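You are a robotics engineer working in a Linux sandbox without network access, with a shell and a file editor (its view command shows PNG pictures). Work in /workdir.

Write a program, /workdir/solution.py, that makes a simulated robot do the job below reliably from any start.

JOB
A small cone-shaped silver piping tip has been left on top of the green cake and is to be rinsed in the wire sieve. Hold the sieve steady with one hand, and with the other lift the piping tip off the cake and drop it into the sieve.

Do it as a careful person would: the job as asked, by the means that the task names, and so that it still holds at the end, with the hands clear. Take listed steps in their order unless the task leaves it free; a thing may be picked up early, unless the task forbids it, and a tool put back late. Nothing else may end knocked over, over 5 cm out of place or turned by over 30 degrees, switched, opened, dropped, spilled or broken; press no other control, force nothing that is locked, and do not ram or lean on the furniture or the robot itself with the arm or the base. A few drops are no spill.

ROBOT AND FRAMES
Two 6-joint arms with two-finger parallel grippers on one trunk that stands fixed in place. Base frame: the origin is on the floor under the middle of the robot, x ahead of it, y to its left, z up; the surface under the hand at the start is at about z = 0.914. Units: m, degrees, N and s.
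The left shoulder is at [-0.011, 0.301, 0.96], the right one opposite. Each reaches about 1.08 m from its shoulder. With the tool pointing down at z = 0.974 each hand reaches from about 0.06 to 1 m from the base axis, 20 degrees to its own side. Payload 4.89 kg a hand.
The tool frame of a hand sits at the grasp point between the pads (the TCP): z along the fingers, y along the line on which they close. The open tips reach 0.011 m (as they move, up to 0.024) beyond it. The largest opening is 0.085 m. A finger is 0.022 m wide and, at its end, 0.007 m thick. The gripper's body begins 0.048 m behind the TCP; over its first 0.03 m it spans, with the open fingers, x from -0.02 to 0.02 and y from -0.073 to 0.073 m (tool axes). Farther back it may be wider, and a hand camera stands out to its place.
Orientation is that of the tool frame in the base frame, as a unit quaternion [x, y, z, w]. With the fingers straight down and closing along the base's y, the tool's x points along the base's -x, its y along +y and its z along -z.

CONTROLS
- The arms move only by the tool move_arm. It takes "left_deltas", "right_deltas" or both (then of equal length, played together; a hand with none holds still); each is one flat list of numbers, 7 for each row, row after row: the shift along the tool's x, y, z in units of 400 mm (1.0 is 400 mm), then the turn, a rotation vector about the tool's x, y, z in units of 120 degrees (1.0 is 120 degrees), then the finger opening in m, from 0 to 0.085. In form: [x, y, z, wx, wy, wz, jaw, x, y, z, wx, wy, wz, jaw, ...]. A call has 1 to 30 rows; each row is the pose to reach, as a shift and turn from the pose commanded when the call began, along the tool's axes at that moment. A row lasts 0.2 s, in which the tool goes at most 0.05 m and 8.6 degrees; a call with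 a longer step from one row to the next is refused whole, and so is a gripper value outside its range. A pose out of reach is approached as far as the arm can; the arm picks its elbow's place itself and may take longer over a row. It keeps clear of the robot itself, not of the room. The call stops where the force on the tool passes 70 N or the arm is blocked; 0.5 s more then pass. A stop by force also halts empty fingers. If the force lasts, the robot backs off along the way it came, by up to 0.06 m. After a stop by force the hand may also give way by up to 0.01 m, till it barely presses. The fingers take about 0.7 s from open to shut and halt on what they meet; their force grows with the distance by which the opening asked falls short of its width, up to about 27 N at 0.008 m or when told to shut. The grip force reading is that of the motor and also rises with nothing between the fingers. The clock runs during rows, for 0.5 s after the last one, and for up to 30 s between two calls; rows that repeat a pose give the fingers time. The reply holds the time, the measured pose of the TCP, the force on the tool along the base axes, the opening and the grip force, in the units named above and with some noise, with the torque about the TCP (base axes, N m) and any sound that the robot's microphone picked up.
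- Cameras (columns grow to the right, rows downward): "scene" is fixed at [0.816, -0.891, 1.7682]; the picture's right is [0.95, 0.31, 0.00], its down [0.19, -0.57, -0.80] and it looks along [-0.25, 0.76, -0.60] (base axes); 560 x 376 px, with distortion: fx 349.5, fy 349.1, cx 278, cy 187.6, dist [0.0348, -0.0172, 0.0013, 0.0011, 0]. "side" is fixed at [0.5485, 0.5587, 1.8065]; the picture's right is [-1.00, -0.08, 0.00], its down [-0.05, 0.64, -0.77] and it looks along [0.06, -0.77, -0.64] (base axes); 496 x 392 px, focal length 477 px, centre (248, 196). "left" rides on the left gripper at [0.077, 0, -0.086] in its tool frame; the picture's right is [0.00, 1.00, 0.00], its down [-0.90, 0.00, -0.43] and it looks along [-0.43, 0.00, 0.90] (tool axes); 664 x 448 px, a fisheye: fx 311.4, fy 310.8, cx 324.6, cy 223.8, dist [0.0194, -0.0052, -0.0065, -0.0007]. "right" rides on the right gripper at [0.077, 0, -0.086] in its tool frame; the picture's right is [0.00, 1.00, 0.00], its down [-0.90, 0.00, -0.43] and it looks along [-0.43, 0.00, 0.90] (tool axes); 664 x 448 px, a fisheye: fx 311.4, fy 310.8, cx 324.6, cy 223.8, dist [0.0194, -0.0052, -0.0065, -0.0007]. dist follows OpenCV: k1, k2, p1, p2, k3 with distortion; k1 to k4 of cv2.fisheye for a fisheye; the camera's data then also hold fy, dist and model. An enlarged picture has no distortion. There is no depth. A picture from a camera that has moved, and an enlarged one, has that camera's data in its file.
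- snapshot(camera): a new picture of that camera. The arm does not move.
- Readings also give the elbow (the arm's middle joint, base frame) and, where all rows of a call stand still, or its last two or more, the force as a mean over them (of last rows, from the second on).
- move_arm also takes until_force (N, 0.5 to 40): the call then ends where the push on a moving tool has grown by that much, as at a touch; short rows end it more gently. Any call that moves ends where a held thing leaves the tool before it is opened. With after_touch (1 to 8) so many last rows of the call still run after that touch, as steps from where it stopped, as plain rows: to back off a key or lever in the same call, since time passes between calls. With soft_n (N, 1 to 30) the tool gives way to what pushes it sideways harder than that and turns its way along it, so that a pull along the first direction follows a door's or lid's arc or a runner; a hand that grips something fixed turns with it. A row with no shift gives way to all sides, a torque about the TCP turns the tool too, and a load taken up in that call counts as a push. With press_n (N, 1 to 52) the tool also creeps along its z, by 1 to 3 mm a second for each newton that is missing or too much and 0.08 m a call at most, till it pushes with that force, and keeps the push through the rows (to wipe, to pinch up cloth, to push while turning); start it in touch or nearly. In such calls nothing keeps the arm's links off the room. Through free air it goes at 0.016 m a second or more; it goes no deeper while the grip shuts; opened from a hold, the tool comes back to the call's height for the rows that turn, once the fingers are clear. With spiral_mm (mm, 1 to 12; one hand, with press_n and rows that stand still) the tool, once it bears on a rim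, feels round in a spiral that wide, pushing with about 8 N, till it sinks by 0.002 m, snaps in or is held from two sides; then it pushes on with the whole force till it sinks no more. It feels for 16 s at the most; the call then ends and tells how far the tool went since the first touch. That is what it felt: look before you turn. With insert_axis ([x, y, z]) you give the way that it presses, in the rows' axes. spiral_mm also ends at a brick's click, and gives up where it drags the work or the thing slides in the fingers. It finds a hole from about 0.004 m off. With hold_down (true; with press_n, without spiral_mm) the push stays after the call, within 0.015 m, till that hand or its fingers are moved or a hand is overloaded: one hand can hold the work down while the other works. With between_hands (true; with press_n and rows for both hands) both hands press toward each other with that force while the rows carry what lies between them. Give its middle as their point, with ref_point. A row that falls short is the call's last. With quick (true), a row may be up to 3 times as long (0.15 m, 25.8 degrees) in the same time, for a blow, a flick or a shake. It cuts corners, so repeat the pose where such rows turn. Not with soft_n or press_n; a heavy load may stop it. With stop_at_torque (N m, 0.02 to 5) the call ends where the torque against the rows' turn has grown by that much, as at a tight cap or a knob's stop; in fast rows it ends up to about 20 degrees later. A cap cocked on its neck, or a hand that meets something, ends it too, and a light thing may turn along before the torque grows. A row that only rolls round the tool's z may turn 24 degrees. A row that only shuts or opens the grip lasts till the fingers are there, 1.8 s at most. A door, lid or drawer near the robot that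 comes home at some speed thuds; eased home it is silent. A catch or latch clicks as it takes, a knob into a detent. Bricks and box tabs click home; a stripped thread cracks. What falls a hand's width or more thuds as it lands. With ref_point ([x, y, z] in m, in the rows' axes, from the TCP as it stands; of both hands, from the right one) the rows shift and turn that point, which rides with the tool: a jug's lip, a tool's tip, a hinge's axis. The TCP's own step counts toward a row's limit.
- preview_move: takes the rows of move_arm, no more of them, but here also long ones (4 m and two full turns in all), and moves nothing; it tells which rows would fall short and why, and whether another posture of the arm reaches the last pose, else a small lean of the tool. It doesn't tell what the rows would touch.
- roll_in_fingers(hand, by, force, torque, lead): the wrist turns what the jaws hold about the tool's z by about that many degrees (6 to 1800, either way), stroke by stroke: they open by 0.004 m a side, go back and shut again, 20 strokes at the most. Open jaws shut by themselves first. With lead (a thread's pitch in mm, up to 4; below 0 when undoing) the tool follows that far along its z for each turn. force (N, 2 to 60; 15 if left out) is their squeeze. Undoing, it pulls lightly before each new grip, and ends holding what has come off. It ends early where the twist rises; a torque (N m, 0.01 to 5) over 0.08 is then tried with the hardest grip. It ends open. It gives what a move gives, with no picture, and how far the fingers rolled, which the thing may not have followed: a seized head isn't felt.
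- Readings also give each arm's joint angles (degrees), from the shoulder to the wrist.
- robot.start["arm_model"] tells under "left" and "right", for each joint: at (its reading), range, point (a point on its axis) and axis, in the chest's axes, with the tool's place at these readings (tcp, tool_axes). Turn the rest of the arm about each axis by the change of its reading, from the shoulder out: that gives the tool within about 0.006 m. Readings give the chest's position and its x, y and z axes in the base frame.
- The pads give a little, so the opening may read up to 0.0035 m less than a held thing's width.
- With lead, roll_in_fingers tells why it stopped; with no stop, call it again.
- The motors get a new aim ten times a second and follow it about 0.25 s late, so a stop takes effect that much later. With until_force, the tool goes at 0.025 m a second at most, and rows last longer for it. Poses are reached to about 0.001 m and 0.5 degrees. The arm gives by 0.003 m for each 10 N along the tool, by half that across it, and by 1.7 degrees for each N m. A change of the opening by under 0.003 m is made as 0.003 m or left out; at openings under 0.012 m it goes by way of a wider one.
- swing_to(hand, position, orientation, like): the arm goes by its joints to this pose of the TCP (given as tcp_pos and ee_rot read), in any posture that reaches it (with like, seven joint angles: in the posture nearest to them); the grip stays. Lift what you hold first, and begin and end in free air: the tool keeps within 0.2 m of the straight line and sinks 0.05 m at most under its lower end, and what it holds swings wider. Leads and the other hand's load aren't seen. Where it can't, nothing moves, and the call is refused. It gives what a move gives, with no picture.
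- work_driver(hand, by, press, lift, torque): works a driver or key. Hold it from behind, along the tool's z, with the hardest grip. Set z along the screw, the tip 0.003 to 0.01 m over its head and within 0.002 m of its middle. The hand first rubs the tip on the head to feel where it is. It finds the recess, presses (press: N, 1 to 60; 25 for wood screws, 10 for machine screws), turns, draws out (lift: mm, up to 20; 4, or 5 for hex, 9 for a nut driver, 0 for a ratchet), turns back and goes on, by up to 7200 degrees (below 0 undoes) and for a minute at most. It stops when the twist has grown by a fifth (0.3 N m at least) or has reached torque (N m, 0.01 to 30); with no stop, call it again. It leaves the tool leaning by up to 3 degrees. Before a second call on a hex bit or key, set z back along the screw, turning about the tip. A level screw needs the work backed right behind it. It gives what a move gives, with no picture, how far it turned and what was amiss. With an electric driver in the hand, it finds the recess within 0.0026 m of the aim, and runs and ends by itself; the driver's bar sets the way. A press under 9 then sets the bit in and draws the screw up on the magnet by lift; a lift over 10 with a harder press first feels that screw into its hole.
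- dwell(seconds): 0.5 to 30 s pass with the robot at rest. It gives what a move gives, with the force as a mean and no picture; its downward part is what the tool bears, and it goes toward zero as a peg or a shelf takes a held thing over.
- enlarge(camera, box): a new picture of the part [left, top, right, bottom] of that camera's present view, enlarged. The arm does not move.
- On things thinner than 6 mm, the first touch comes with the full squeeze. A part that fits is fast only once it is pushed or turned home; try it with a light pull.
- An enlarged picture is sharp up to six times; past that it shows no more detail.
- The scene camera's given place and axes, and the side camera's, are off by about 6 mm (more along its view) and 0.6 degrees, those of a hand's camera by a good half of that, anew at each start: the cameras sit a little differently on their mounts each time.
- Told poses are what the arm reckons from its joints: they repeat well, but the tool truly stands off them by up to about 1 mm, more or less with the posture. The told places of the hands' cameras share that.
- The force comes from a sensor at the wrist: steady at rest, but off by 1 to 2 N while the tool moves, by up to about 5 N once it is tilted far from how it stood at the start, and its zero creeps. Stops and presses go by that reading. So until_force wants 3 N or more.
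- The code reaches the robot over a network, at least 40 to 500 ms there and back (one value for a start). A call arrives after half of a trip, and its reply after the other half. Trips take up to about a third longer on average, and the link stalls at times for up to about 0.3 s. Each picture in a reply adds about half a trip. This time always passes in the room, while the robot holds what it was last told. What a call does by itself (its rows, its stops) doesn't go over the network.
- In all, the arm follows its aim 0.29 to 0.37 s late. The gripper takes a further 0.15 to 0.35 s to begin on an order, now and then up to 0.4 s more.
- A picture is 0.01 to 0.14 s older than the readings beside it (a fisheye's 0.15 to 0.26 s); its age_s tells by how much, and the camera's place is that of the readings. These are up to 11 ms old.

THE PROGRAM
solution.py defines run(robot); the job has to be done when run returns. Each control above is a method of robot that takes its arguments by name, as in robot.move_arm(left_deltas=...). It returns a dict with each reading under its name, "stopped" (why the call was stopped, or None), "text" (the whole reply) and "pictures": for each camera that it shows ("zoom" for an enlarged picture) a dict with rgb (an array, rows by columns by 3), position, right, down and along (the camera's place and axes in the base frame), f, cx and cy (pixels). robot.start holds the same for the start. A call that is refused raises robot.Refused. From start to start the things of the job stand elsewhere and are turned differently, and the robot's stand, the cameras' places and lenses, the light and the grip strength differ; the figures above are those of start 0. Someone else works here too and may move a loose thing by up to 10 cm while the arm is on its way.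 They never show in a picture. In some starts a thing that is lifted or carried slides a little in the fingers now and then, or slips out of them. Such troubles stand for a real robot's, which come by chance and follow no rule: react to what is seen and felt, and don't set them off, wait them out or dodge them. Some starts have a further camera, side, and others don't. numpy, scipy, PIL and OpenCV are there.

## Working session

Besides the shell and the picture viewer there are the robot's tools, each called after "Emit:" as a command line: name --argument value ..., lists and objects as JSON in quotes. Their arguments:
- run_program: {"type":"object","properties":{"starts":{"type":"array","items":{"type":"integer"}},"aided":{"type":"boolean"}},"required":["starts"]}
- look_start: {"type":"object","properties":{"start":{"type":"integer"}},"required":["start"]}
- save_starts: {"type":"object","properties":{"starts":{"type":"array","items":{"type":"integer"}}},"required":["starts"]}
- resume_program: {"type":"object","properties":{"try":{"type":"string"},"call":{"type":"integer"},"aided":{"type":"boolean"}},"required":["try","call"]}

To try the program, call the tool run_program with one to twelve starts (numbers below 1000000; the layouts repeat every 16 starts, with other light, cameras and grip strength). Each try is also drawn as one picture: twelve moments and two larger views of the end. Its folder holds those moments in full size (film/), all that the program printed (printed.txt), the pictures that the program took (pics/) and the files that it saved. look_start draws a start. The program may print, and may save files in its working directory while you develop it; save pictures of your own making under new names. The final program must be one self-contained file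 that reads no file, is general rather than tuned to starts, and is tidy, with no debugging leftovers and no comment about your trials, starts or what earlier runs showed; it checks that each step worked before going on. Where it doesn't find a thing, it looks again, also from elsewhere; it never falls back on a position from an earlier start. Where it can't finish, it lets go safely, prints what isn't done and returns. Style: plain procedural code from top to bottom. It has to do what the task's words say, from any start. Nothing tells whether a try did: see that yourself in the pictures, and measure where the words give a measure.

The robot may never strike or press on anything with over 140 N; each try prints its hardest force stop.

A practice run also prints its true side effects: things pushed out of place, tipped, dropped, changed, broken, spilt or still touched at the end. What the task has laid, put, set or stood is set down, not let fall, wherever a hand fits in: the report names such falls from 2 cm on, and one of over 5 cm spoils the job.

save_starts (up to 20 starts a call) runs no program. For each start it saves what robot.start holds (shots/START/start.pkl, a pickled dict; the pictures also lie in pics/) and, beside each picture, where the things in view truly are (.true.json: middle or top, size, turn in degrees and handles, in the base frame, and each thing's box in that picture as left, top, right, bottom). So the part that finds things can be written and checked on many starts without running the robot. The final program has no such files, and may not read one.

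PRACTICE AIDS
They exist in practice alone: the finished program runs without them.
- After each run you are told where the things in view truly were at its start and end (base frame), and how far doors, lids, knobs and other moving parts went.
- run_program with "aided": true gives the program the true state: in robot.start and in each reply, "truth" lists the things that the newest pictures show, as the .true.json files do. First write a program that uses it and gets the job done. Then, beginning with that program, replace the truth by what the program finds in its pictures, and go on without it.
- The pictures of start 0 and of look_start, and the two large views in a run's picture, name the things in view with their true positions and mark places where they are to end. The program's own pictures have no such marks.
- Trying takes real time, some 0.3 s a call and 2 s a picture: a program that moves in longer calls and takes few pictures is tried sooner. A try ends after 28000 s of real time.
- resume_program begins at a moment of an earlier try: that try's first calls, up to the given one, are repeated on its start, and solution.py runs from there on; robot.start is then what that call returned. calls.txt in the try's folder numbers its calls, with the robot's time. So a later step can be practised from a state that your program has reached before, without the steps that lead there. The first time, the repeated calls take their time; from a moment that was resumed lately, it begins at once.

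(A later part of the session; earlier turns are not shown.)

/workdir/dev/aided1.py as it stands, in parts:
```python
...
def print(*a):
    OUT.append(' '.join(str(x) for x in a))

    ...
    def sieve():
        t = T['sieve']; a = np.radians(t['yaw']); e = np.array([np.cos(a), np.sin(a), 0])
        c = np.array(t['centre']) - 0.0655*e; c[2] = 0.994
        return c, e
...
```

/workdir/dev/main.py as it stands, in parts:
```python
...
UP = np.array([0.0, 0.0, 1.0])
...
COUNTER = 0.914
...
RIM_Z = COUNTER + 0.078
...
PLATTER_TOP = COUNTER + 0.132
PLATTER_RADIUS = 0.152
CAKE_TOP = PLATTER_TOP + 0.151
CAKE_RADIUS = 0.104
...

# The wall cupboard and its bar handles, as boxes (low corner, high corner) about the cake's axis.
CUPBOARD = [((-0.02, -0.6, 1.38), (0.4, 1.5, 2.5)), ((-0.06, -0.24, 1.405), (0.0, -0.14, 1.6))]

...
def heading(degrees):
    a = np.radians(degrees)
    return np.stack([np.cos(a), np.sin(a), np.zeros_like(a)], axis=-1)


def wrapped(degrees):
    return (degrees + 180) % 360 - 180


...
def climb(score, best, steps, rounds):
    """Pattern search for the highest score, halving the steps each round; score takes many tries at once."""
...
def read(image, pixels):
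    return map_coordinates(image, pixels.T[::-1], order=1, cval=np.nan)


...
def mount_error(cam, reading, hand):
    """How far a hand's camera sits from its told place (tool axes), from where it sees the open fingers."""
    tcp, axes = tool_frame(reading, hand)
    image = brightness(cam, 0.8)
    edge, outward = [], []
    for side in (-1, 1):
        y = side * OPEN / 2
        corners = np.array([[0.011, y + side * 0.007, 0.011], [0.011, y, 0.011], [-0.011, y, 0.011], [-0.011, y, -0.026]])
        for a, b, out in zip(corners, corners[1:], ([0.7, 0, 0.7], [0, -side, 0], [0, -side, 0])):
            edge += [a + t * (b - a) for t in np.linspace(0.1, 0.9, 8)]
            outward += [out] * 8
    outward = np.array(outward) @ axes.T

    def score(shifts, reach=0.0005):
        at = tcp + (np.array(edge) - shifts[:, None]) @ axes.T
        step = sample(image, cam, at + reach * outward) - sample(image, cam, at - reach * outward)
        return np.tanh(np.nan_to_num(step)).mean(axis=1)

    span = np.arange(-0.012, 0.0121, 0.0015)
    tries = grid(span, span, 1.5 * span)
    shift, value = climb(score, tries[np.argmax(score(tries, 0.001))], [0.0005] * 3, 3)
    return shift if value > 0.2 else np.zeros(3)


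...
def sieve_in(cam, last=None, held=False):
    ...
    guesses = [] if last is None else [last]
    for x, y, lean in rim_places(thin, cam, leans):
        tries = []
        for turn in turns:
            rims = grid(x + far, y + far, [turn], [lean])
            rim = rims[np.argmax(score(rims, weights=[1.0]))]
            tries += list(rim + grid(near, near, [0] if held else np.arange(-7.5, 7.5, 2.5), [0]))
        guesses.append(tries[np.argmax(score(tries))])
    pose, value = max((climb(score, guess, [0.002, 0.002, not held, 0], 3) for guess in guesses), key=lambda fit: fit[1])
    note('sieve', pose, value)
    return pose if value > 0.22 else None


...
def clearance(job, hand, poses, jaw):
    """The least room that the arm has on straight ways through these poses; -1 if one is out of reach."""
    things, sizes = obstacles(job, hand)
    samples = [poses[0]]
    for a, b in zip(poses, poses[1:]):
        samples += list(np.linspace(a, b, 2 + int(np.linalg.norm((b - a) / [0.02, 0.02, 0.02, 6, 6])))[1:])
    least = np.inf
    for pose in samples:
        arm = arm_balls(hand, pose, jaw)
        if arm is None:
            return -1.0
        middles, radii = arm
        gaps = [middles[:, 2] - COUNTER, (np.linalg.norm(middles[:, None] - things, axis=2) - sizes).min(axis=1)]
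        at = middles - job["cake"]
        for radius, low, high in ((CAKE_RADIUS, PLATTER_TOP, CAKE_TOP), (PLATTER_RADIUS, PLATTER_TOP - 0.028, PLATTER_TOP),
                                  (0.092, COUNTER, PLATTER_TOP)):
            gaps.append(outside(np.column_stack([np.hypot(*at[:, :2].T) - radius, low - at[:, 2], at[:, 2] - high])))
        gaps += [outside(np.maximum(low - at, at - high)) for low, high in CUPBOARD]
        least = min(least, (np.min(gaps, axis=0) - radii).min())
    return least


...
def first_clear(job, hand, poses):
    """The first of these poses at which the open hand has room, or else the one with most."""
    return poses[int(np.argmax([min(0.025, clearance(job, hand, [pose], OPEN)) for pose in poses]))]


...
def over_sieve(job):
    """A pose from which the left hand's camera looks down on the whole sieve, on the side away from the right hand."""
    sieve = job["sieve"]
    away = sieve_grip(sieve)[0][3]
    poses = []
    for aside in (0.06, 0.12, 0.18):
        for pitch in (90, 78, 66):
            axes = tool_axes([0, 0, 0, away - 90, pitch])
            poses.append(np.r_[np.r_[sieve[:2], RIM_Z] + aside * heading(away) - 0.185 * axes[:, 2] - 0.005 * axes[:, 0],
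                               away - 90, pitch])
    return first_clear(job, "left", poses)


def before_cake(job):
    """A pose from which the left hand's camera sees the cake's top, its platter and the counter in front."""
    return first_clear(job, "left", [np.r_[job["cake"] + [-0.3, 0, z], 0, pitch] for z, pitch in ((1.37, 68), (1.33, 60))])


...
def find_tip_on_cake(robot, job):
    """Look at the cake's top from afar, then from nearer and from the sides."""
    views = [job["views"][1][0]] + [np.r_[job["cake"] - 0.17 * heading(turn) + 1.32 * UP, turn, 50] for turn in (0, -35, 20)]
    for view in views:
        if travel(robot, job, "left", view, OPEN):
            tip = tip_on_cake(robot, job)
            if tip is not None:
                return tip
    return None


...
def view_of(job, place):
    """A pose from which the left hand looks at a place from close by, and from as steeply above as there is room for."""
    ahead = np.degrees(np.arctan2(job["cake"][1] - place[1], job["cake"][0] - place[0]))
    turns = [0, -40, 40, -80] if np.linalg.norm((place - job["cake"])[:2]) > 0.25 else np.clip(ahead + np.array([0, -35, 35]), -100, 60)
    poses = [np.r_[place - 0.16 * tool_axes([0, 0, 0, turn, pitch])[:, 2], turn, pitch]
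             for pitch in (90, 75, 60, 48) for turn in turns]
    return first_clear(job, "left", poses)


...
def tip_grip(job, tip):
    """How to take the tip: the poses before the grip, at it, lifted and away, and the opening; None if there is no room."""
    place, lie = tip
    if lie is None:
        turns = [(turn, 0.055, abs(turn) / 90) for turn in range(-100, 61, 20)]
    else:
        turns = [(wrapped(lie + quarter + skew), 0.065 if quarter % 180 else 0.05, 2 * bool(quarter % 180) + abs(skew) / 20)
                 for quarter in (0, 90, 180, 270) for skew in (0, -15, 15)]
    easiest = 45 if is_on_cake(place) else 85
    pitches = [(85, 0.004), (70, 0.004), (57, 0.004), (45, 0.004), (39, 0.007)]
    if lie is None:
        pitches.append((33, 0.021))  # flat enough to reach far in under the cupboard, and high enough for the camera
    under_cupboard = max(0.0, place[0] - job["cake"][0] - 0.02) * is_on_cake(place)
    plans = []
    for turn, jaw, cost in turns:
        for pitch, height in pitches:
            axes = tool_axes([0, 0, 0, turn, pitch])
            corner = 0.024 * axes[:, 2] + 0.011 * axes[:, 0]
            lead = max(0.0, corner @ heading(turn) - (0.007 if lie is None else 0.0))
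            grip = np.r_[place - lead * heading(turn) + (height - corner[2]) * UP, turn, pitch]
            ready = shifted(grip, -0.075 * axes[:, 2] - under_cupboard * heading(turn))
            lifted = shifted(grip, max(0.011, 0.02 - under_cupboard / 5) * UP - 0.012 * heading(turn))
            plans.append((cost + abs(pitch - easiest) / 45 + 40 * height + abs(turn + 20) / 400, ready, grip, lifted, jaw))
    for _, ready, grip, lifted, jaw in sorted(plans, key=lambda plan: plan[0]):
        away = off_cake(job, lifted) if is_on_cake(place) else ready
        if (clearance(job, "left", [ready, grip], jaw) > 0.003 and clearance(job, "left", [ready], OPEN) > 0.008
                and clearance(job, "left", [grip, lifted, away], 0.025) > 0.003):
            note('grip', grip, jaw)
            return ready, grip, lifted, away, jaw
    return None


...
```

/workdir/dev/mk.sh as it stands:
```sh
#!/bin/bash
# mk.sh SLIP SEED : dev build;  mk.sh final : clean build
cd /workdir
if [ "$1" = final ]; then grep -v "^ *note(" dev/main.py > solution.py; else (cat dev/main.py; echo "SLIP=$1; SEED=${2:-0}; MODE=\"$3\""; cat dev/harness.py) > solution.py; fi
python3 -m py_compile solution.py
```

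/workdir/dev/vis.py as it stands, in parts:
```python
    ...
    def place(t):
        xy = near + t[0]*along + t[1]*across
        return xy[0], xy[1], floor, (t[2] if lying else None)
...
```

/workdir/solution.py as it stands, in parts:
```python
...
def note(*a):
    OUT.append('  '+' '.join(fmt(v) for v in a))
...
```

```bash
cd /workdir && python3 - <<'EOF'
p='dev/main.py'
s=open(p).read()
def rep(old,new):
    global s
    assert s.count(old)==1,old
    s=s.replace(old,new)
rep('''        corners = np.array([[0.011, y + side * 0.007, 0.011], [0.011, y, 0.011], [-0.011, y, 0.011], [-0.011, y, -0.026]])
''','''        corners = np.array([[0.011, y + side * 0.007, 0.011], [0.011, y, 0.011],
                            [-0.011, y, 0.011], [-0.011, y, -0.026]])
''')
rep('''    pose, value = max((climb(score, guess, [0.002, 0.002, not held, 0], 3) for guess in guesses), key=lambda fit: fit[1])
''','''    fits = [climb(score, guess, [0.002, 0.002, 0 if held else 1, 0], 3) for guess in guesses]
    pose, value = max(fits, key=lambda fit: fit[1])
''')
rep('''        for radius, low, high in ((CAKE_RADIUS, PLATTER_TOP, CAKE_TOP), (PLATTER_RADIUS, PLATTER_TOP - 0.028, PLATTER_TOP),
                                  (0.092, COUNTER, PLATTER_TOP)):
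''','''        for radius, low, high in CAKE_STAND:
''')
rep('''# The wall cupboard and its bar handles, as boxes (low corner, high corner) about the cake's axis.
''','''# About the cake's axis: the cake, the turntable's platter and its foot, as cylinders (radius, bottom, top);
# the wall cupboard and its bar handles, as boxes (low corner, high corner).
CAKE_STAND = [(CAKE_RADIUS, PLATTER_TOP, CAKE_TOP), (PLATTER_RADIUS, PLATTER_TOP - 0.028, PLATTER_TOP),
              (0.092, COUNTER, PLATTER_TOP)]
''')
rep('''            poses.append(np.r_[np.r_[sieve[:2], RIM_Z] + aside * heading(away) - 0.185 * axes[:, 2] - 0.005 * axes[:, 0],
                               away - 90, pitch])
''','''            aim = np.r_[sieve[:2], RIM_Z] + aside * heading(away)
            poses.append(np.r_[aim - 0.185 * axes[:, 2] - 0.005 * axes[:, 0], away - 90, pitch])
''')
rep('''    return first_clear(job, "left", [np.r_[job["cake"] + [-0.3, 0, z], 0, pitch] for z, pitch in ((1.37, 68), (1.33, 60))])
''','''    poses = [np.r_[job["cake"] + [-0.3, 0, z], 0, pitch] for z, pitch in ((1.37, 68), (1.33, 60))]
    return first_clear(job, "left", poses)
''')
rep('''    views = [job["views"][1][0]] + [np.r_[job["cake"] - 0.17 * heading(turn) + 1.32 * UP, turn, 50] for turn in (0, -35, 20)]
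    for view in views:
''','''    nearer = [np.r_[job["cake"] - 0.17 * heading(turn) + 1.32 * UP, turn, 50] for turn in (0, -35, 20)]
    for view in [job["views"][1][0], *nearer]:
''')
rep('''    """A pose from which the left hand looks at a place from close by, and from as steeply above as there is room for."""
    ahead = np.degrees(np.arctan2(job["cake"][1] - place[1], job["cake"][0] - place[0]))
    turns = [0, -40, 40, -80] if np.linalg.norm((place - job["cake"])[:2]) > 0.25 else np.clip(ahead + np.array([0, -35, 35]), -100, 60)
''','''    """A pose from which the left hand looks at a place from close by, and as steeply as there is room for."""
    x, y, _ = job["cake"] - place
    turns = [0, -40, 40, -80]
    if np.hypot(x, y) <= 0.25:
        turns = np.clip(np.degrees(np.arctan2(y, x)) + np.array([0, -35, 35]), -100, 60)
''')
rep('''    """How to take the tip: the poses before the grip, at it, lifted and away, and the opening; None if there is no room."""
''','''    """How to take the tip: the poses before the grip, at it, lifted and away, and the opening; None without room."""
''')
rep('''        turns = [(wrapped(lie + quarter + skew), 0.065 if quarter % 180 else 0.05, 2 * bool(quarter % 180) + abs(skew) / 20)
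                 for quarter in (0, 90, 180, 270) for skew in (0, -15, 15)]
''','''        sides = [(0, 0.05, 0), (90, 0.065, 2), (180, 0.05, 0), (270, 0.065, 2)]  # across it, or else by its ends
        turns = [(wrapped(lie + side + skew), jaw, cost + abs(skew) / 20)
                 for side, jaw, cost in sides for skew in (0, -15, 15)]
''')
rep('''            plans.append((cost + abs(pitch - easiest) / 45 + 40 * height + abs(turn + 20) / 400, ready, grip, lifted, jaw))
''','''            effort = cost + abs(pitch - easiest) / 45 + 40 * height + abs(turn + 20) / 400
            plans.append((effort, ready, grip, lifted, jaw))
''')
open(p,'w').write(s)
EOF
dev/mk.sh final; awk 'length>120' solution.py; grep -c "note(" solution.py; python3 - <<'EOF'
import ast,collections
src=open('/workdir/solution.py').read(); t=ast.parse(src)
loads=collections.Counter(n.id for n in ast.walk(t) if isinstance(n,ast.Name) and isinstance(n.ctx,ast.Load))
top=[n.name for n in t.body if isinstance(n,ast.FunctionDef)]+[x.id for n in t.body if isinstance(n,ast.Assign) for x in ast.walk(n.targets[0]) if isinstance(x,ast.Name)]
print('unused top',[n for n in top if not loads[n]])
import builtins
for f in t.body:
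    if isinstance(f,ast.FunctionDef):
        st={n.id for n in ast.walk(f) if isinstance(n,ast.Name) and isinstance(n.ctx,ast.Store)}|{a.arg for n in ast.walk(f) if isinstance(n,ast.arguments) for a in n.args+([n.vararg] if n.vararg else [])+([n.kwarg] if n.kwarg else [])}|{n.name for n in ast.walk(f) if isinstance(n,(ast.FunctionDef,ast.ExceptHandler))}
        ld={n.id for n in ast.walk(f) if isinstance(n,ast.Name) and isinstance(n.ctx,ast.Load)}
        u=st-ld-{'_',f.name}; m=ld-st-set(top)-set(dir(builtins))-{'np','cv2','Rotation','map_coordinates'}
        if u or m: print(f.name,'unused',u,'undefined',m)
EOF
```

```text
0
unused top []
```

Emit:
run_program --starts '[112,113,114,115,116,117,118,119,120,121,122,123]'

```text
start 112: the program ran to its end; ended at 91 s after 56 calls; force stops 0; side effects: none; picture: runs/032_start112/film.png
truly, at the start (base frame, m): sieve middle [0.476, -0.314, 0.96], turned -95.0 degrees; large star piping tip middle [0.819, 0.083, 1.218], turned 45.0 degrees
truly, at the end (base frame, m): sieve middle [0.476, -0.314, 0.96], turned -95.0 degrees; large star piping tip middle [0.475, -0.276, 0.929], turned 4.0 degrees; blue icing smoother middle [0.685, -0.459, 0.915], turned -87.0 degrees; white pearl dish middle [0.715, -0.24, 0.924], turned -90.0 degrees; pink icing comb middle [0.68, 0.0, 0.915], turned -90.0 degrees; large gold pearl middle [0.811, -0.327, 0.925], turned -90.0 degrees; large gold pearl middle [0.802, -0.351, 0.925], turned -90.0 degrees; large gold pearl middle [0.813, -0.343, 0.925], turned -90.0 degrees; large gold pearl middle [0.825, -0.323, 0.925], turned -90.0 degrees; grey pearl dish middle [0.815, -0.345, 0.924], turned -90.0 degrees; large gold pearl middle [0.827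, -0.337, 0.925], turned -90.0 degrees; large gold pearl middle [0.821, -0.355, 0.925], turned -90.0 degrees
truly, parts that move: turntable platter turns from 0 (shut) to 360 (open) degrees: 0 at the start, 0 to 0.1 on the way, 0.1 at the end
Done: the piping tip lies in the sieve.

start 113: the program ran to its end; ended at 92 s after 56 calls; force stops 0; side effects: none; picture: runs/032_start113/film.png
truly, at the start (base frame, m): sieve middle [0.464, -0.146, 0.96], turned -81.0 degrees; large star piping tip middle [0.859, 0.109, 1.218], turned -2.0 degrees
truly, at the end (base frame, m): sieve middle [0.464, -0.146, 0.96], turned -81.0 degrees; large star piping tip middle [0.466, -0.103, 0.928], turned -163.0 degrees; blue icing smoother middle [0.685, -0.409, 0.915], turned -87.0 degrees; small gold pearl middle [0.705, -0.214, 0.922], turned -90.0 degrees; small gold pearl middle [0.71, -0.222, 0.922], turned -90.0 degrees; pink icing comb middle [0.68, 0.05, 0.915], turned -90.0 degrees; small gold pearl middle [0.712, -0.209, 0.922], turned -90.0 degrees; small gold pearl middle [0.718, -0.219, 0.922], turned -90.0 degrees; small gold pearl middle [0.708, -0.202, 0.922], turned -90.0 degrees; small gold pearl middle [0.721, -0.211, 0.922], turned -90.0 degrees; small gold pearl middle [0.727, -0.22, 0.922], turned -90.0 degrees; small gold pearl middle [0.716, -0.193, 0.922], turned -90.0 degrees; small gold pearl middle [0.725, -0.203, 0.922], turned -90.0 degrees; small gold pearl middle [0.729, -0.21, 0.922], turned -90.0 degrees; white pearl dish middle [0.715, -0.19, 0.924], turned -90.0 degrees; small gold pearl middle [0.734, -0.217, 0.922], turned -90.0 degrees
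truly, parts that move: turntable platter turns from 0 (shut) to 360 (open) degrees: 0 at the start, 0 to 0 on the way, -0 at the end
Done: the piping tip lies in the sieve.

start 114: the program ran to its end; ended at 86 s after 56 calls; force stops 0; side effects: none; picture: runs/032_start114/film.png
truly, at the start (base frame, m): sieve middle [0.502, -0.286, 0.96], turned -80.0 degrees; large star piping tip middle [0.832, 0.174, 1.218], turned 126.0 degrees
truly, at the end (base frame, m): sieve middle [0.504, -0.286, 0.96], turned -80.0 degrees; large star piping tip middle [0.495, -0.25, 0.929], turned 13.0 degrees; blue icing smoother middle [0.685, -0.409, 0.915], turned -87.0 degrees; white pearl dish middle [0.715, -0.19, 0.924], turned -90.0 degrees; pink icing comb middle [0.68, 0.05, 0.915], turned -90.0 degrees; large gold pearl middle [0.802, -0.301, 0.925], turned -90.0 degrees; ramekin middle [0.875, -0.51, 0.937], turned -90.0 degrees; large gold pearl middle [0.821, -0.305, 0.925], turned -90.0 degrees; large gold pearl middle [0.813, -0.293, 0.925], turned -90.0 degrees; grey pearl dish middle [0.815, -0.295, 0.924], turned -90.0 degrees; large gold pearl middle [0.812, -0.277, 0.925], turned -90.0 degrees; large gold pearl middle [0.827, -0.287, 0.925], turned -90.0 degrees; large gold pearl middle [0.835, -0.299, 0.925], turned -90.0 degrees; large gold pearl middle [0.825, -0.273, 0.925], turned -90.0 degrees
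truly, parts that move: turntable platter turns from 0 (shut) to 360 (open) degrees: 0 at the start, 0 to 0.1 on the way, 0.1 at the end
Done: the piping tip lies in the sieve.

start 115: the program ran to its end; ended at 114 s after 59 calls; force stops 0; side effects: none; picture: runs/032_start115/film.png
truly, at the start (base frame, m): sieve middle [0.518, 0.057, 0.96], turned 98.0 degrees; large star piping tip middle [0.84, 0.102, 1.218], turned 94.0 degrees
truly, at the end (base frame, m): sieve middle [0.518, 0.057, 0.96], turned 98.0 degrees; large star piping tip middle [0.537, -0.001, 0.928], turned 21.0 degrees; pink icing comb middle [0.68, 0.05, 0.915], turned -90.0 degrees; small gold pearl middle [0.705, -0.214, 0.922], turned -90.0 degrees; small gold pearl middle [0.708, -0.202, 0.922], turned -90.0 degrees; small gold pearl middle [0.71, -0.222, 0.922], turned -90.0 degrees; small gold pearl middle [0.712, -0.209, 0.922], turned -90.0 degrees; small gold pearl middle [0.716, -0.202, 0.922], turned -90.0 degrees; small gold pearl middle [0.716, -0.193, 0.922], turned -90.0 degrees; small gold pearl middle [0.718, -0.219, 0.922], turned -90.0 degrees; white pearl dish middle [0.715, -0.19, 0.924], turned -90.0 degrees; small gold pearl middle [0.721, -0.211, 0.922], turned -90.0 degrees; small gold pearl middle [0.725, -0.203, 0.922], turned -90.0 degrees; small gold pearl middle [0.727, -0.22, 0.922], turned -90.0 degrees; small gold pearl middle [0.726, -0.19, 0.922], turned -90.0 degrees; small gold pearl middle [0.729, -0.21, 0.922], turned -90.0 degrees
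truly, parts that move: turntable platter turns from 0 (shut) to 360 (open) degrees: 0 at the start, 0 to 0.1 on the way, 0.1 at the end
Done: the piping tip lies in the sieve.

start 116: the program ran to its end; ended at 87 s after 56 calls; force stops 0; side effects: none; picture: runs/032_start116/film.png
truly, at the start (base frame, m): sieve middle [0.426, -0.234, 0.96], turned 106.0 degrees; large star piping tip middle [0.765, 0.161, 1.218], turned -115.0 degrees
truly, at the end (base frame, m): sieve middle [0.426, -0.234, 0.96], turned 105.0 degrees; large star piping tip middle [0.453, -0.287, 0.928], turned -147.0 degrees; blue icing smoother middle [0.635, -0.409, 0.915], turned -87.0 degrees; white pearl dish middle [0.665, -0.19, 0.924], turned -90.0 degrees; large gold pearl middle [0.752, -0.301, 0.925], turned -90.0 degrees; large gold pearl middle [0.762, -0.277, 0.925], turned -90.0 degrees; large gold pearl middle [0.763, -0.293, 0.925], turned -90.0 degrees; grey pearl dish middle [0.765, -0.295, 0.924], turned -90.0 degrees; ramekin middle [0.825, -0.51, 0.937], turned -90.0 degrees; large gold pearl middle [0.775, -0.273, 0.925], turned -90.0 degrees; large gold pearl middle [0.771, -0.305, 0.925], turned -90.0 degrees; large gold pearl middle [0.777, -0.287, 0.925], turned -90.0 degrees; pink icing comb middle [0.63, 0.05, 0.915], turned -90.0 degrees; large gold pearl middle [0.785, -0.299, 0.925], turned -90.0 degrees
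truly, parts that move: turntable platter turns from 0 (shut) to 360 (open) degrees: 0 at the start, 0 to 0.1 on the way, 0.1 at the end
Done: the piping tip lies in the sieve.

start 117: the program ran to its end; ended at 115 s after 56 calls; force stops 0; side effects: none; picture: runs/032_start117/film.png
truly, at the start (base frame, m): sieve middle [0.469, -0.136, 0.96], turned 89.0 degrees; large star piping tip middle [0.815, 0.08, 1.218], turned 19.0 degrees
truly, at the end (base frame, m): sieve middle [0.471, -0.136, 0.96], turned 89.0 degrees; large star piping tip middle [0.492, -0.194, 0.927], turned -175.0 degrees; blue icing smoother middle [0.635, -0.459, 0.915], turned -87.0 degrees; pink icing comb middle [0.63, 0.0, 0.915], turned -90.0 degrees; white pearl dish middle [0.665, -0.24, 0.924], turned -90.0 degrees; large gold pearl middle [0.752, -0.351, 0.925], turned -90.0 degrees; large gold pearl middle [0.763, -0.343, 0.925], turned -90.0 degrees; large gold pearl middle [0.761, -0.327, 0.925], turned -90.0 degrees; grey pearl dish middle [0.765, -0.345, 0.924], turned -90.0 degrees; large gold pearl middle [0.771, -0.355, 0.925], turned -90.0 degrees; large gold pearl middle [0.777, -0.337, 0.925], turned -90.0 degrees; large gold pearl middle [0.775, -0.323, 0.925], turned -90.0 degrees; large gold pearl middle [0.785, -0.349, 0.925], turned -90.0 degrees; green cake middle [0.835, 0.103, 1.122], turned -90.0 degrees; turntable platter middle [0.831, 0.095, 1.037], turned to -0.0 degrees (shut 0.0, open 360.0); cake board middle [0.832, 0.101, 1.045], turned -90.0 degrees
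truly, parts that move: turntable platter turns from 0 (shut) to 360 (open) degrees: 0 at the start, 0 to 0 on the way, -0 at the end
Done: the piping tip lies in the sieve.

start 118: the program ran to its end; ended at 92 s after 56 calls; force stops 0; side effects: none; picture: runs/032_start118/film.png
truly, at the start (base frame, m): sieve middle [0.533, -0.063, 0.96], turned 87.0 degrees; large star piping tip middle [0.832, 0.178, 1.218], turned 93.0 degrees
truly, at the end (base frame, m): sieve middle [0.533, -0.063, 0.96], turned 87.0 degrees; large star piping tip middle [0.527, -0.124, 0.928], turned 9.0 degrees; pink icing comb middle [0.68, 0.05, 0.915], turned -90.0 degrees; blue icing smoother middle [0.685, -0.409, 0.915], turned -87.0 degrees; white pearl dish middle [0.715, -0.19, 0.924], turned -90.0 degrees; small gold pearl middle [0.71, -0.222, 0.922], turned -90.0 degrees; small gold pearl middle [0.718, -0.219, 0.922], turned -90.0 degrees; small gold pearl middle [0.727, -0.22, 0.922], turned -90.0 degrees; large gold pearl middle [0.802, -0.301, 0.925], turned -90.0 degrees; large gold pearl middle [0.813, -0.293, 0.925], turned -90.0 degrees; large gold pearl middle [0.812, -0.277, 0.925], turned -90.0 degrees; grey pearl dish middle [0.815, -0.295, 0.924], turned -90.0 degrees; large gold pearl middle [0.821, -0.305, 0.925], turned -90.0 degrees; large gold pearl middle [0.827, -0.287, 0.925], turned -90.0 degrees; large gold pearl middle [0.825, -0.273, 0.925], turned -90.0 degrees; large gold pearl middle [0.835, -0.299, 0.925], turned -90.0 degrees
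truly, parts that move: turntable platter turns from 0 (shut) to 360 (open) degrees: 0 at the start, -0.1 to 0 on the way, -0 at the end
Done: the piping tip lies in the sieve.

start 119: the program ran to its end; ended at 95 s after 56 calls; force stops 0; side effects: none; picture: runs/032_start119/film.png
truly, at the start (base frame, m): sieve middle [0.516, -0.037, 0.96], turned 86.0 degrees; large star piping tip middle [0.823, 0.151, 1.218], turned -95.0 degrees
truly, at the end (base frame, m): sieve middle [0.516, -0.037, 0.96], turned 86.0 degrees; large star piping tip middle [0.535, -0.089, 0.927], turned 20.0 degrees; blue icing smoother middle [0.685, -0.359, 0.915], turned -87.0 degrees; pink icing comb middle [0.68, 0.1, 0.915], turned -90.0 degrees; white pearl dish middle [0.715, -0.14, 0.924], turned -90.0 degrees; large gold pearl middle [0.802, -0.251, 0.925], turned -90.0 degrees; large gold pearl middle [0.813, -0.243, 0.925], turned -90.0 degrees; large gold pearl middle [0.812, -0.227, 0.925], turned -90.0 degrees; grey pearl dish middle [0.815, -0.245, 0.924], turned -90.0 degrees; large gold pearl middle [0.821, -0.255, 0.925], turned -90.0 degrees; large gold pearl middle [0.827, -0.237, 0.925], turned -90.0 degrees; large gold pearl middle [0.825, -0.223, 0.925], turned -90.0 degrees; large gold pearl middle [0.835, -0.249, 0.925], turned -90.0 degrees; green cake middle [0.885, 0.203, 1.122], turned -90.0 degrees
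truly, parts that move: turntable platter turns from 0 (shut) to 360 (open) degrees: 0 at the start, -0.1 to 0 on the way, -0.1 at the end
Done: the piping tip lies in the sieve.

start 120: the program ran to its end; ended at 94 s after 56 calls; force stops 0; side effects: none; picture: runs/032_start120/film.png
truly, at the start (base frame, m): sieve middle [0.464, -0.024, 0.96], turned -93.0 degrees; large star piping tip middle [0.829, 0.173, 1.218], turned 131.0 degrees
truly, at the end (base frame, m): sieve middle [0.461, -0.024, 0.96], turned -94.0 degrees; large star piping tip middle [0.452, 0.042, 0.939], turned 56.0 degrees; small gold pearl middle [0.655, -0.264, 0.922], turned -90.0 degrees; small gold pearl middle [0.658, -0.252, 0.922], turned -90.0 degrees; small gold pearl middle [0.66, -0.272, 0.922], turned -90.0 degrees; small gold pearl middle [0.662, -0.259, 0.922], turned -90.0 degrees; pink icing comb middle [0.63, 0.0, 0.915], turned -90.0 degrees; small gold pearl middle [0.666, -0.243, 0.922], turned -90.0 degrees; small gold pearl middle [0.666, -0.252, 0.922], turned -90.0 degrees; white pearl dish middle [0.665, -0.24, 0.924], turned -90.0 degrees; small gold pearl middle [0.668, -0.269, 0.922], turned -90.0 degrees; small gold pearl middle [0.671, -0.261, 0.922], turned -90.0 degrees; small gold pearl middle [0.675, -0.253, 0.922], turned -90.0 degrees; small gold pearl middle [0.676, -0.24, 0.922], turned -90.0 degrees; small gold pearl middle [0.677, -0.27, 0.922], turned -90.0 degrees; small gold pearl middle [0.679, -0.26, 0.922], turned -90.0 degrees
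truly, parts that move: turntable platter turns from 0 (shut) to 360 (open) degrees: 0 at the start, 0 to 0 on the way, -0 at the end; wooden paint brush bristles turns from 0 (shut) to 55 (open) degrees: 0.3 at the start, 0.3 to 0.3 on the way, 0.3 at the end
Done: the piping tip lies in the sieve.

start 121: the program ran to its end; ended at 141 s after 78 calls; force stops 0; side effects: none; picture: runs/032_start121/film.png
truly, at the start (base frame, m): sieve middle [0.536, -0.137, 0.96], turned 93.0 degrees; large star piping tip middle [0.887, 0.206, 1.218], turned 47.0 degrees
truly, at the end (base frame, m): sieve middle [0.536, -0.137, 0.96], turned 93.0 degrees; large star piping tip middle [0.53, -0.172, 0.939], turned -29.0 degrees; blue icing smoother middle [0.735, -0.409, 0.915], turned -87.0 degrees; white pearl dish middle [0.765, -0.19, 0.924], turned -90.0 degrees; pink icing comb middle [0.73, 0.05, 0.915], turned -90.0 degrees; large gold pearl middle [0.852, -0.301, 0.925], turned -90.0 degrees; large gold pearl middle [0.863, -0.293, 0.925], turned -90.0 degrees; large gold pearl middle [0.862, -0.277, 0.925], turned -90.0 degrees; large gold pearl middle [0.871, -0.305, 0.925], turned -90.0 degrees; grey pearl dish middle [0.865, -0.295, 0.924], turned -90.0 degrees; large gold pearl middle [0.875, -0.273, 0.925], turned -90.0 degrees; large gold pearl middle [0.877, -0.287, 0.925], turned -90.0 degrees; large gold pearl middle [0.885, -0.299, 0.925], turned -90.0 degrees
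truly, parts that move: turntable platter turns from 0 (shut) to 360 (open) degrees: 0 at the start, 0 to 0.1 on the way, 0.1 at the end; wooden paint brush bristles turns from 0 (shut) to 55 (open) degrees: 0.3 at the start, 0.3 to 0.3 on the way, 0.3 at the end
Done: the piping tip lies in the sieve.

start 122: the program ran to its end; ended at 100 s after 56 calls; force stops 0; side effects: none; picture: runs/032_start122/film.png
truly, at the start (base frame, m): sieve middle [0.515, -0.17, 0.96], turned 87.0 degrees; large star piping tip middle [0.818, 0.213, 1.218], turned 114.0 degrees
truly, at the end (base frame, m): sieve middle [0.517, -0.17, 0.96], turned 86.0 degrees; large star piping tip middle [0.531, -0.221, 0.926], turned 32.0 degrees; white pearl dish middle [0.715, -0.14, 0.924], turned -90.0 degrees; blue icing smoother middle [0.685, -0.359, 0.915], turned -87.0 degrees; large gold pearl middle [0.802, -0.251, 0.925], turned -90.0 degrees; large gold pearl middle [0.812, -0.227, 0.925], turned -90.0 degrees; large gold pearl middle [0.813, -0.243, 0.925], turned -90.0 degrees; grey pearl dish middle [0.815, -0.245, 0.924], turned -90.0 degrees; large gold pearl middle [0.825, -0.223, 0.925], turned -90.0 degrees; large gold pearl middle [0.821, -0.255, 0.925], turned -90.0 degrees; large gold pearl middle [0.827, -0.237, 0.925], turned -90.0 degrees; pink icing comb middle [0.68, 0.1, 0.915], turned -90.0 degrees; large gold pearl middle [0.835, -0.249, 0.925], turned -90.0 degrees
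truly, parts that move: turntable platter turns from 0 (shut) to 360 (open) degrees: 0 at the start, -0.1 to 0 on the way, -0.1 at the end
Done: the piping tip lies in the sieve.

start 123: the program ran to its end; ended at 110 s after 61 calls; force stops 0; side effects: none; picture: runs/032_start123/film.png
truly, at the start (base frame, m): sieve middle [0.574, -0.106, 0.96], turned -91.0 degrees; large star piping tip middle [0.91, 0.147, 1.218], turned -47.0 degrees
truly, at the end (base frame, m): sieve middle [0.575, -0.106, 0.96], turned -91.0 degrees; large star piping tip middle [0.576, -0.067, 0.928], turned -174.0 degrees; blue icing smoother middle [0.735, -0.359, 0.915], turned -87.0 degrees; pink icing comb middle [0.73, 0.1, 0.915], turned -90.0 degrees; white pearl dish middle [0.765, -0.14, 0.924], turned -90.0 degrees; large gold pearl middle [0.852, -0.251, 0.925], turned -90.0 degrees; large gold pearl middle [0.863, -0.243, 0.925], turned -90.0 degrees; large gold pearl middle [0.862, -0.227, 0.925], turned -90.0 degrees; grey pearl dish middle [0.865, -0.245, 0.924], turned -90.0 degrees; large gold pearl middle [0.871, -0.255, 0.925], turned -90.0 degrees; large gold pearl middle [0.877, -0.237, 0.925], turned -90.0 degrees; large gold pearl middle [0.875, -0.223, 0.925], turned -90.0 degrees; large gold pearl middle [0.885, -0.249, 0.925], turned -90.0 degrees; green cake middle [0.935, 0.203, 1.122], turned -90.0 degrees; turntable platter middle [0.931, 0.195, 1.037], turned to 0.0 degrees (shut 0.0, open 360.0); cake board middle [0.932, 0.201, 1.045], turned -90.0 degrees
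truly, parts that move: turntable platter turns from 0 (shut) to 360 (open) degrees: 0 at the start, 0 to 0 on the way, 0 at the end
Done: the piping tip lies in the sieve.
```

View /workdir/runs/032_start121/film.png

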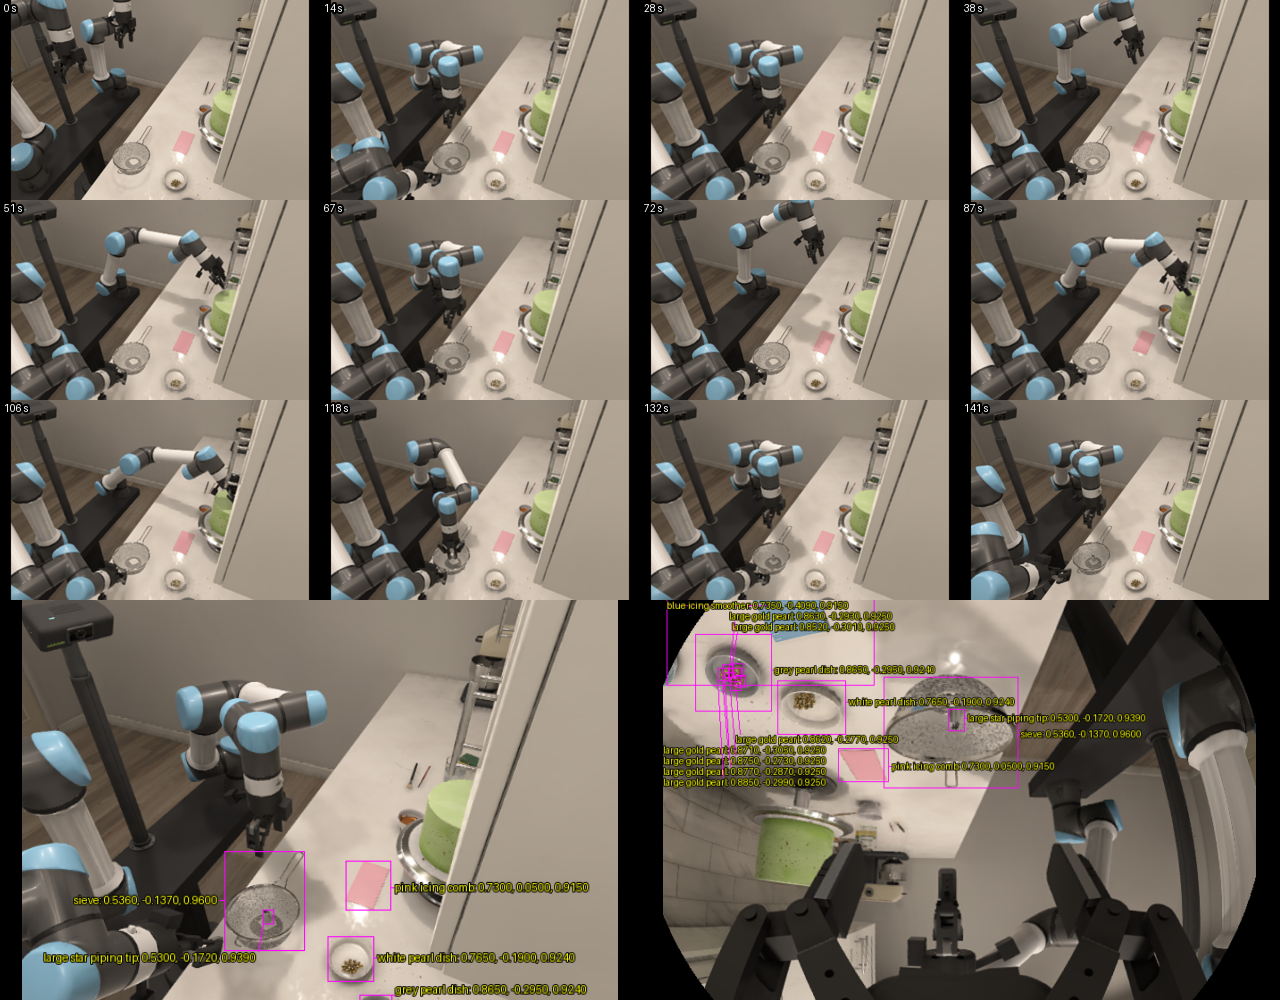

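```bash
cd /workdir && cp solution.py dev/final_v2.py && ls runs/032_start121/pics | grep png | tr '\n' ' '
```

```text
000_left.png 000_right.png 000_scene.png 000_side.png 001_right.png 004_left.png 008_left.png 009_zoom.png 011_left.png 012_zoom.png 015_left.png 016_zoom.png 019_left.png 020_zoom.png 022_left.png 023_zoom.png 025_left.png 026_zoom.png 028_scene.png 029_left.png 030_side.png 032_left.png 033_zoom.png 036_left.png 037_zoom.png 041_left.png 042_zoom.png 049_left.png 050_zoom.png 052_left.png 055_scene.png 056_left.png 057_side.png 058_left.png 059_zoom.png 062_left.png 063_zoom.png 064_zoom.png 069_left.png 070_zoom.png 086_left.png 087_zoom.png 091_left.png 092_zoom.png 094_left.png 095_zoom.png 
```

```bash
cd /workdir/runs/032_start121 && python3 - <<'EOF'
from PIL import Image
names=['036_left','041_left','062_left','069_left']
W,H=500,338
m=Image.new('RGB',(W*2,H*2))
for k,n in enumerate(names):
    im=Image.open(f'pics/{n}.png').convert('RGB'); im.thumbnail((W,H))
    m.paste(im,((k%2)*W,(k//2)*H))
m.save('/workdir/pics/m.png')
EOF
```

```text
(no output)
```

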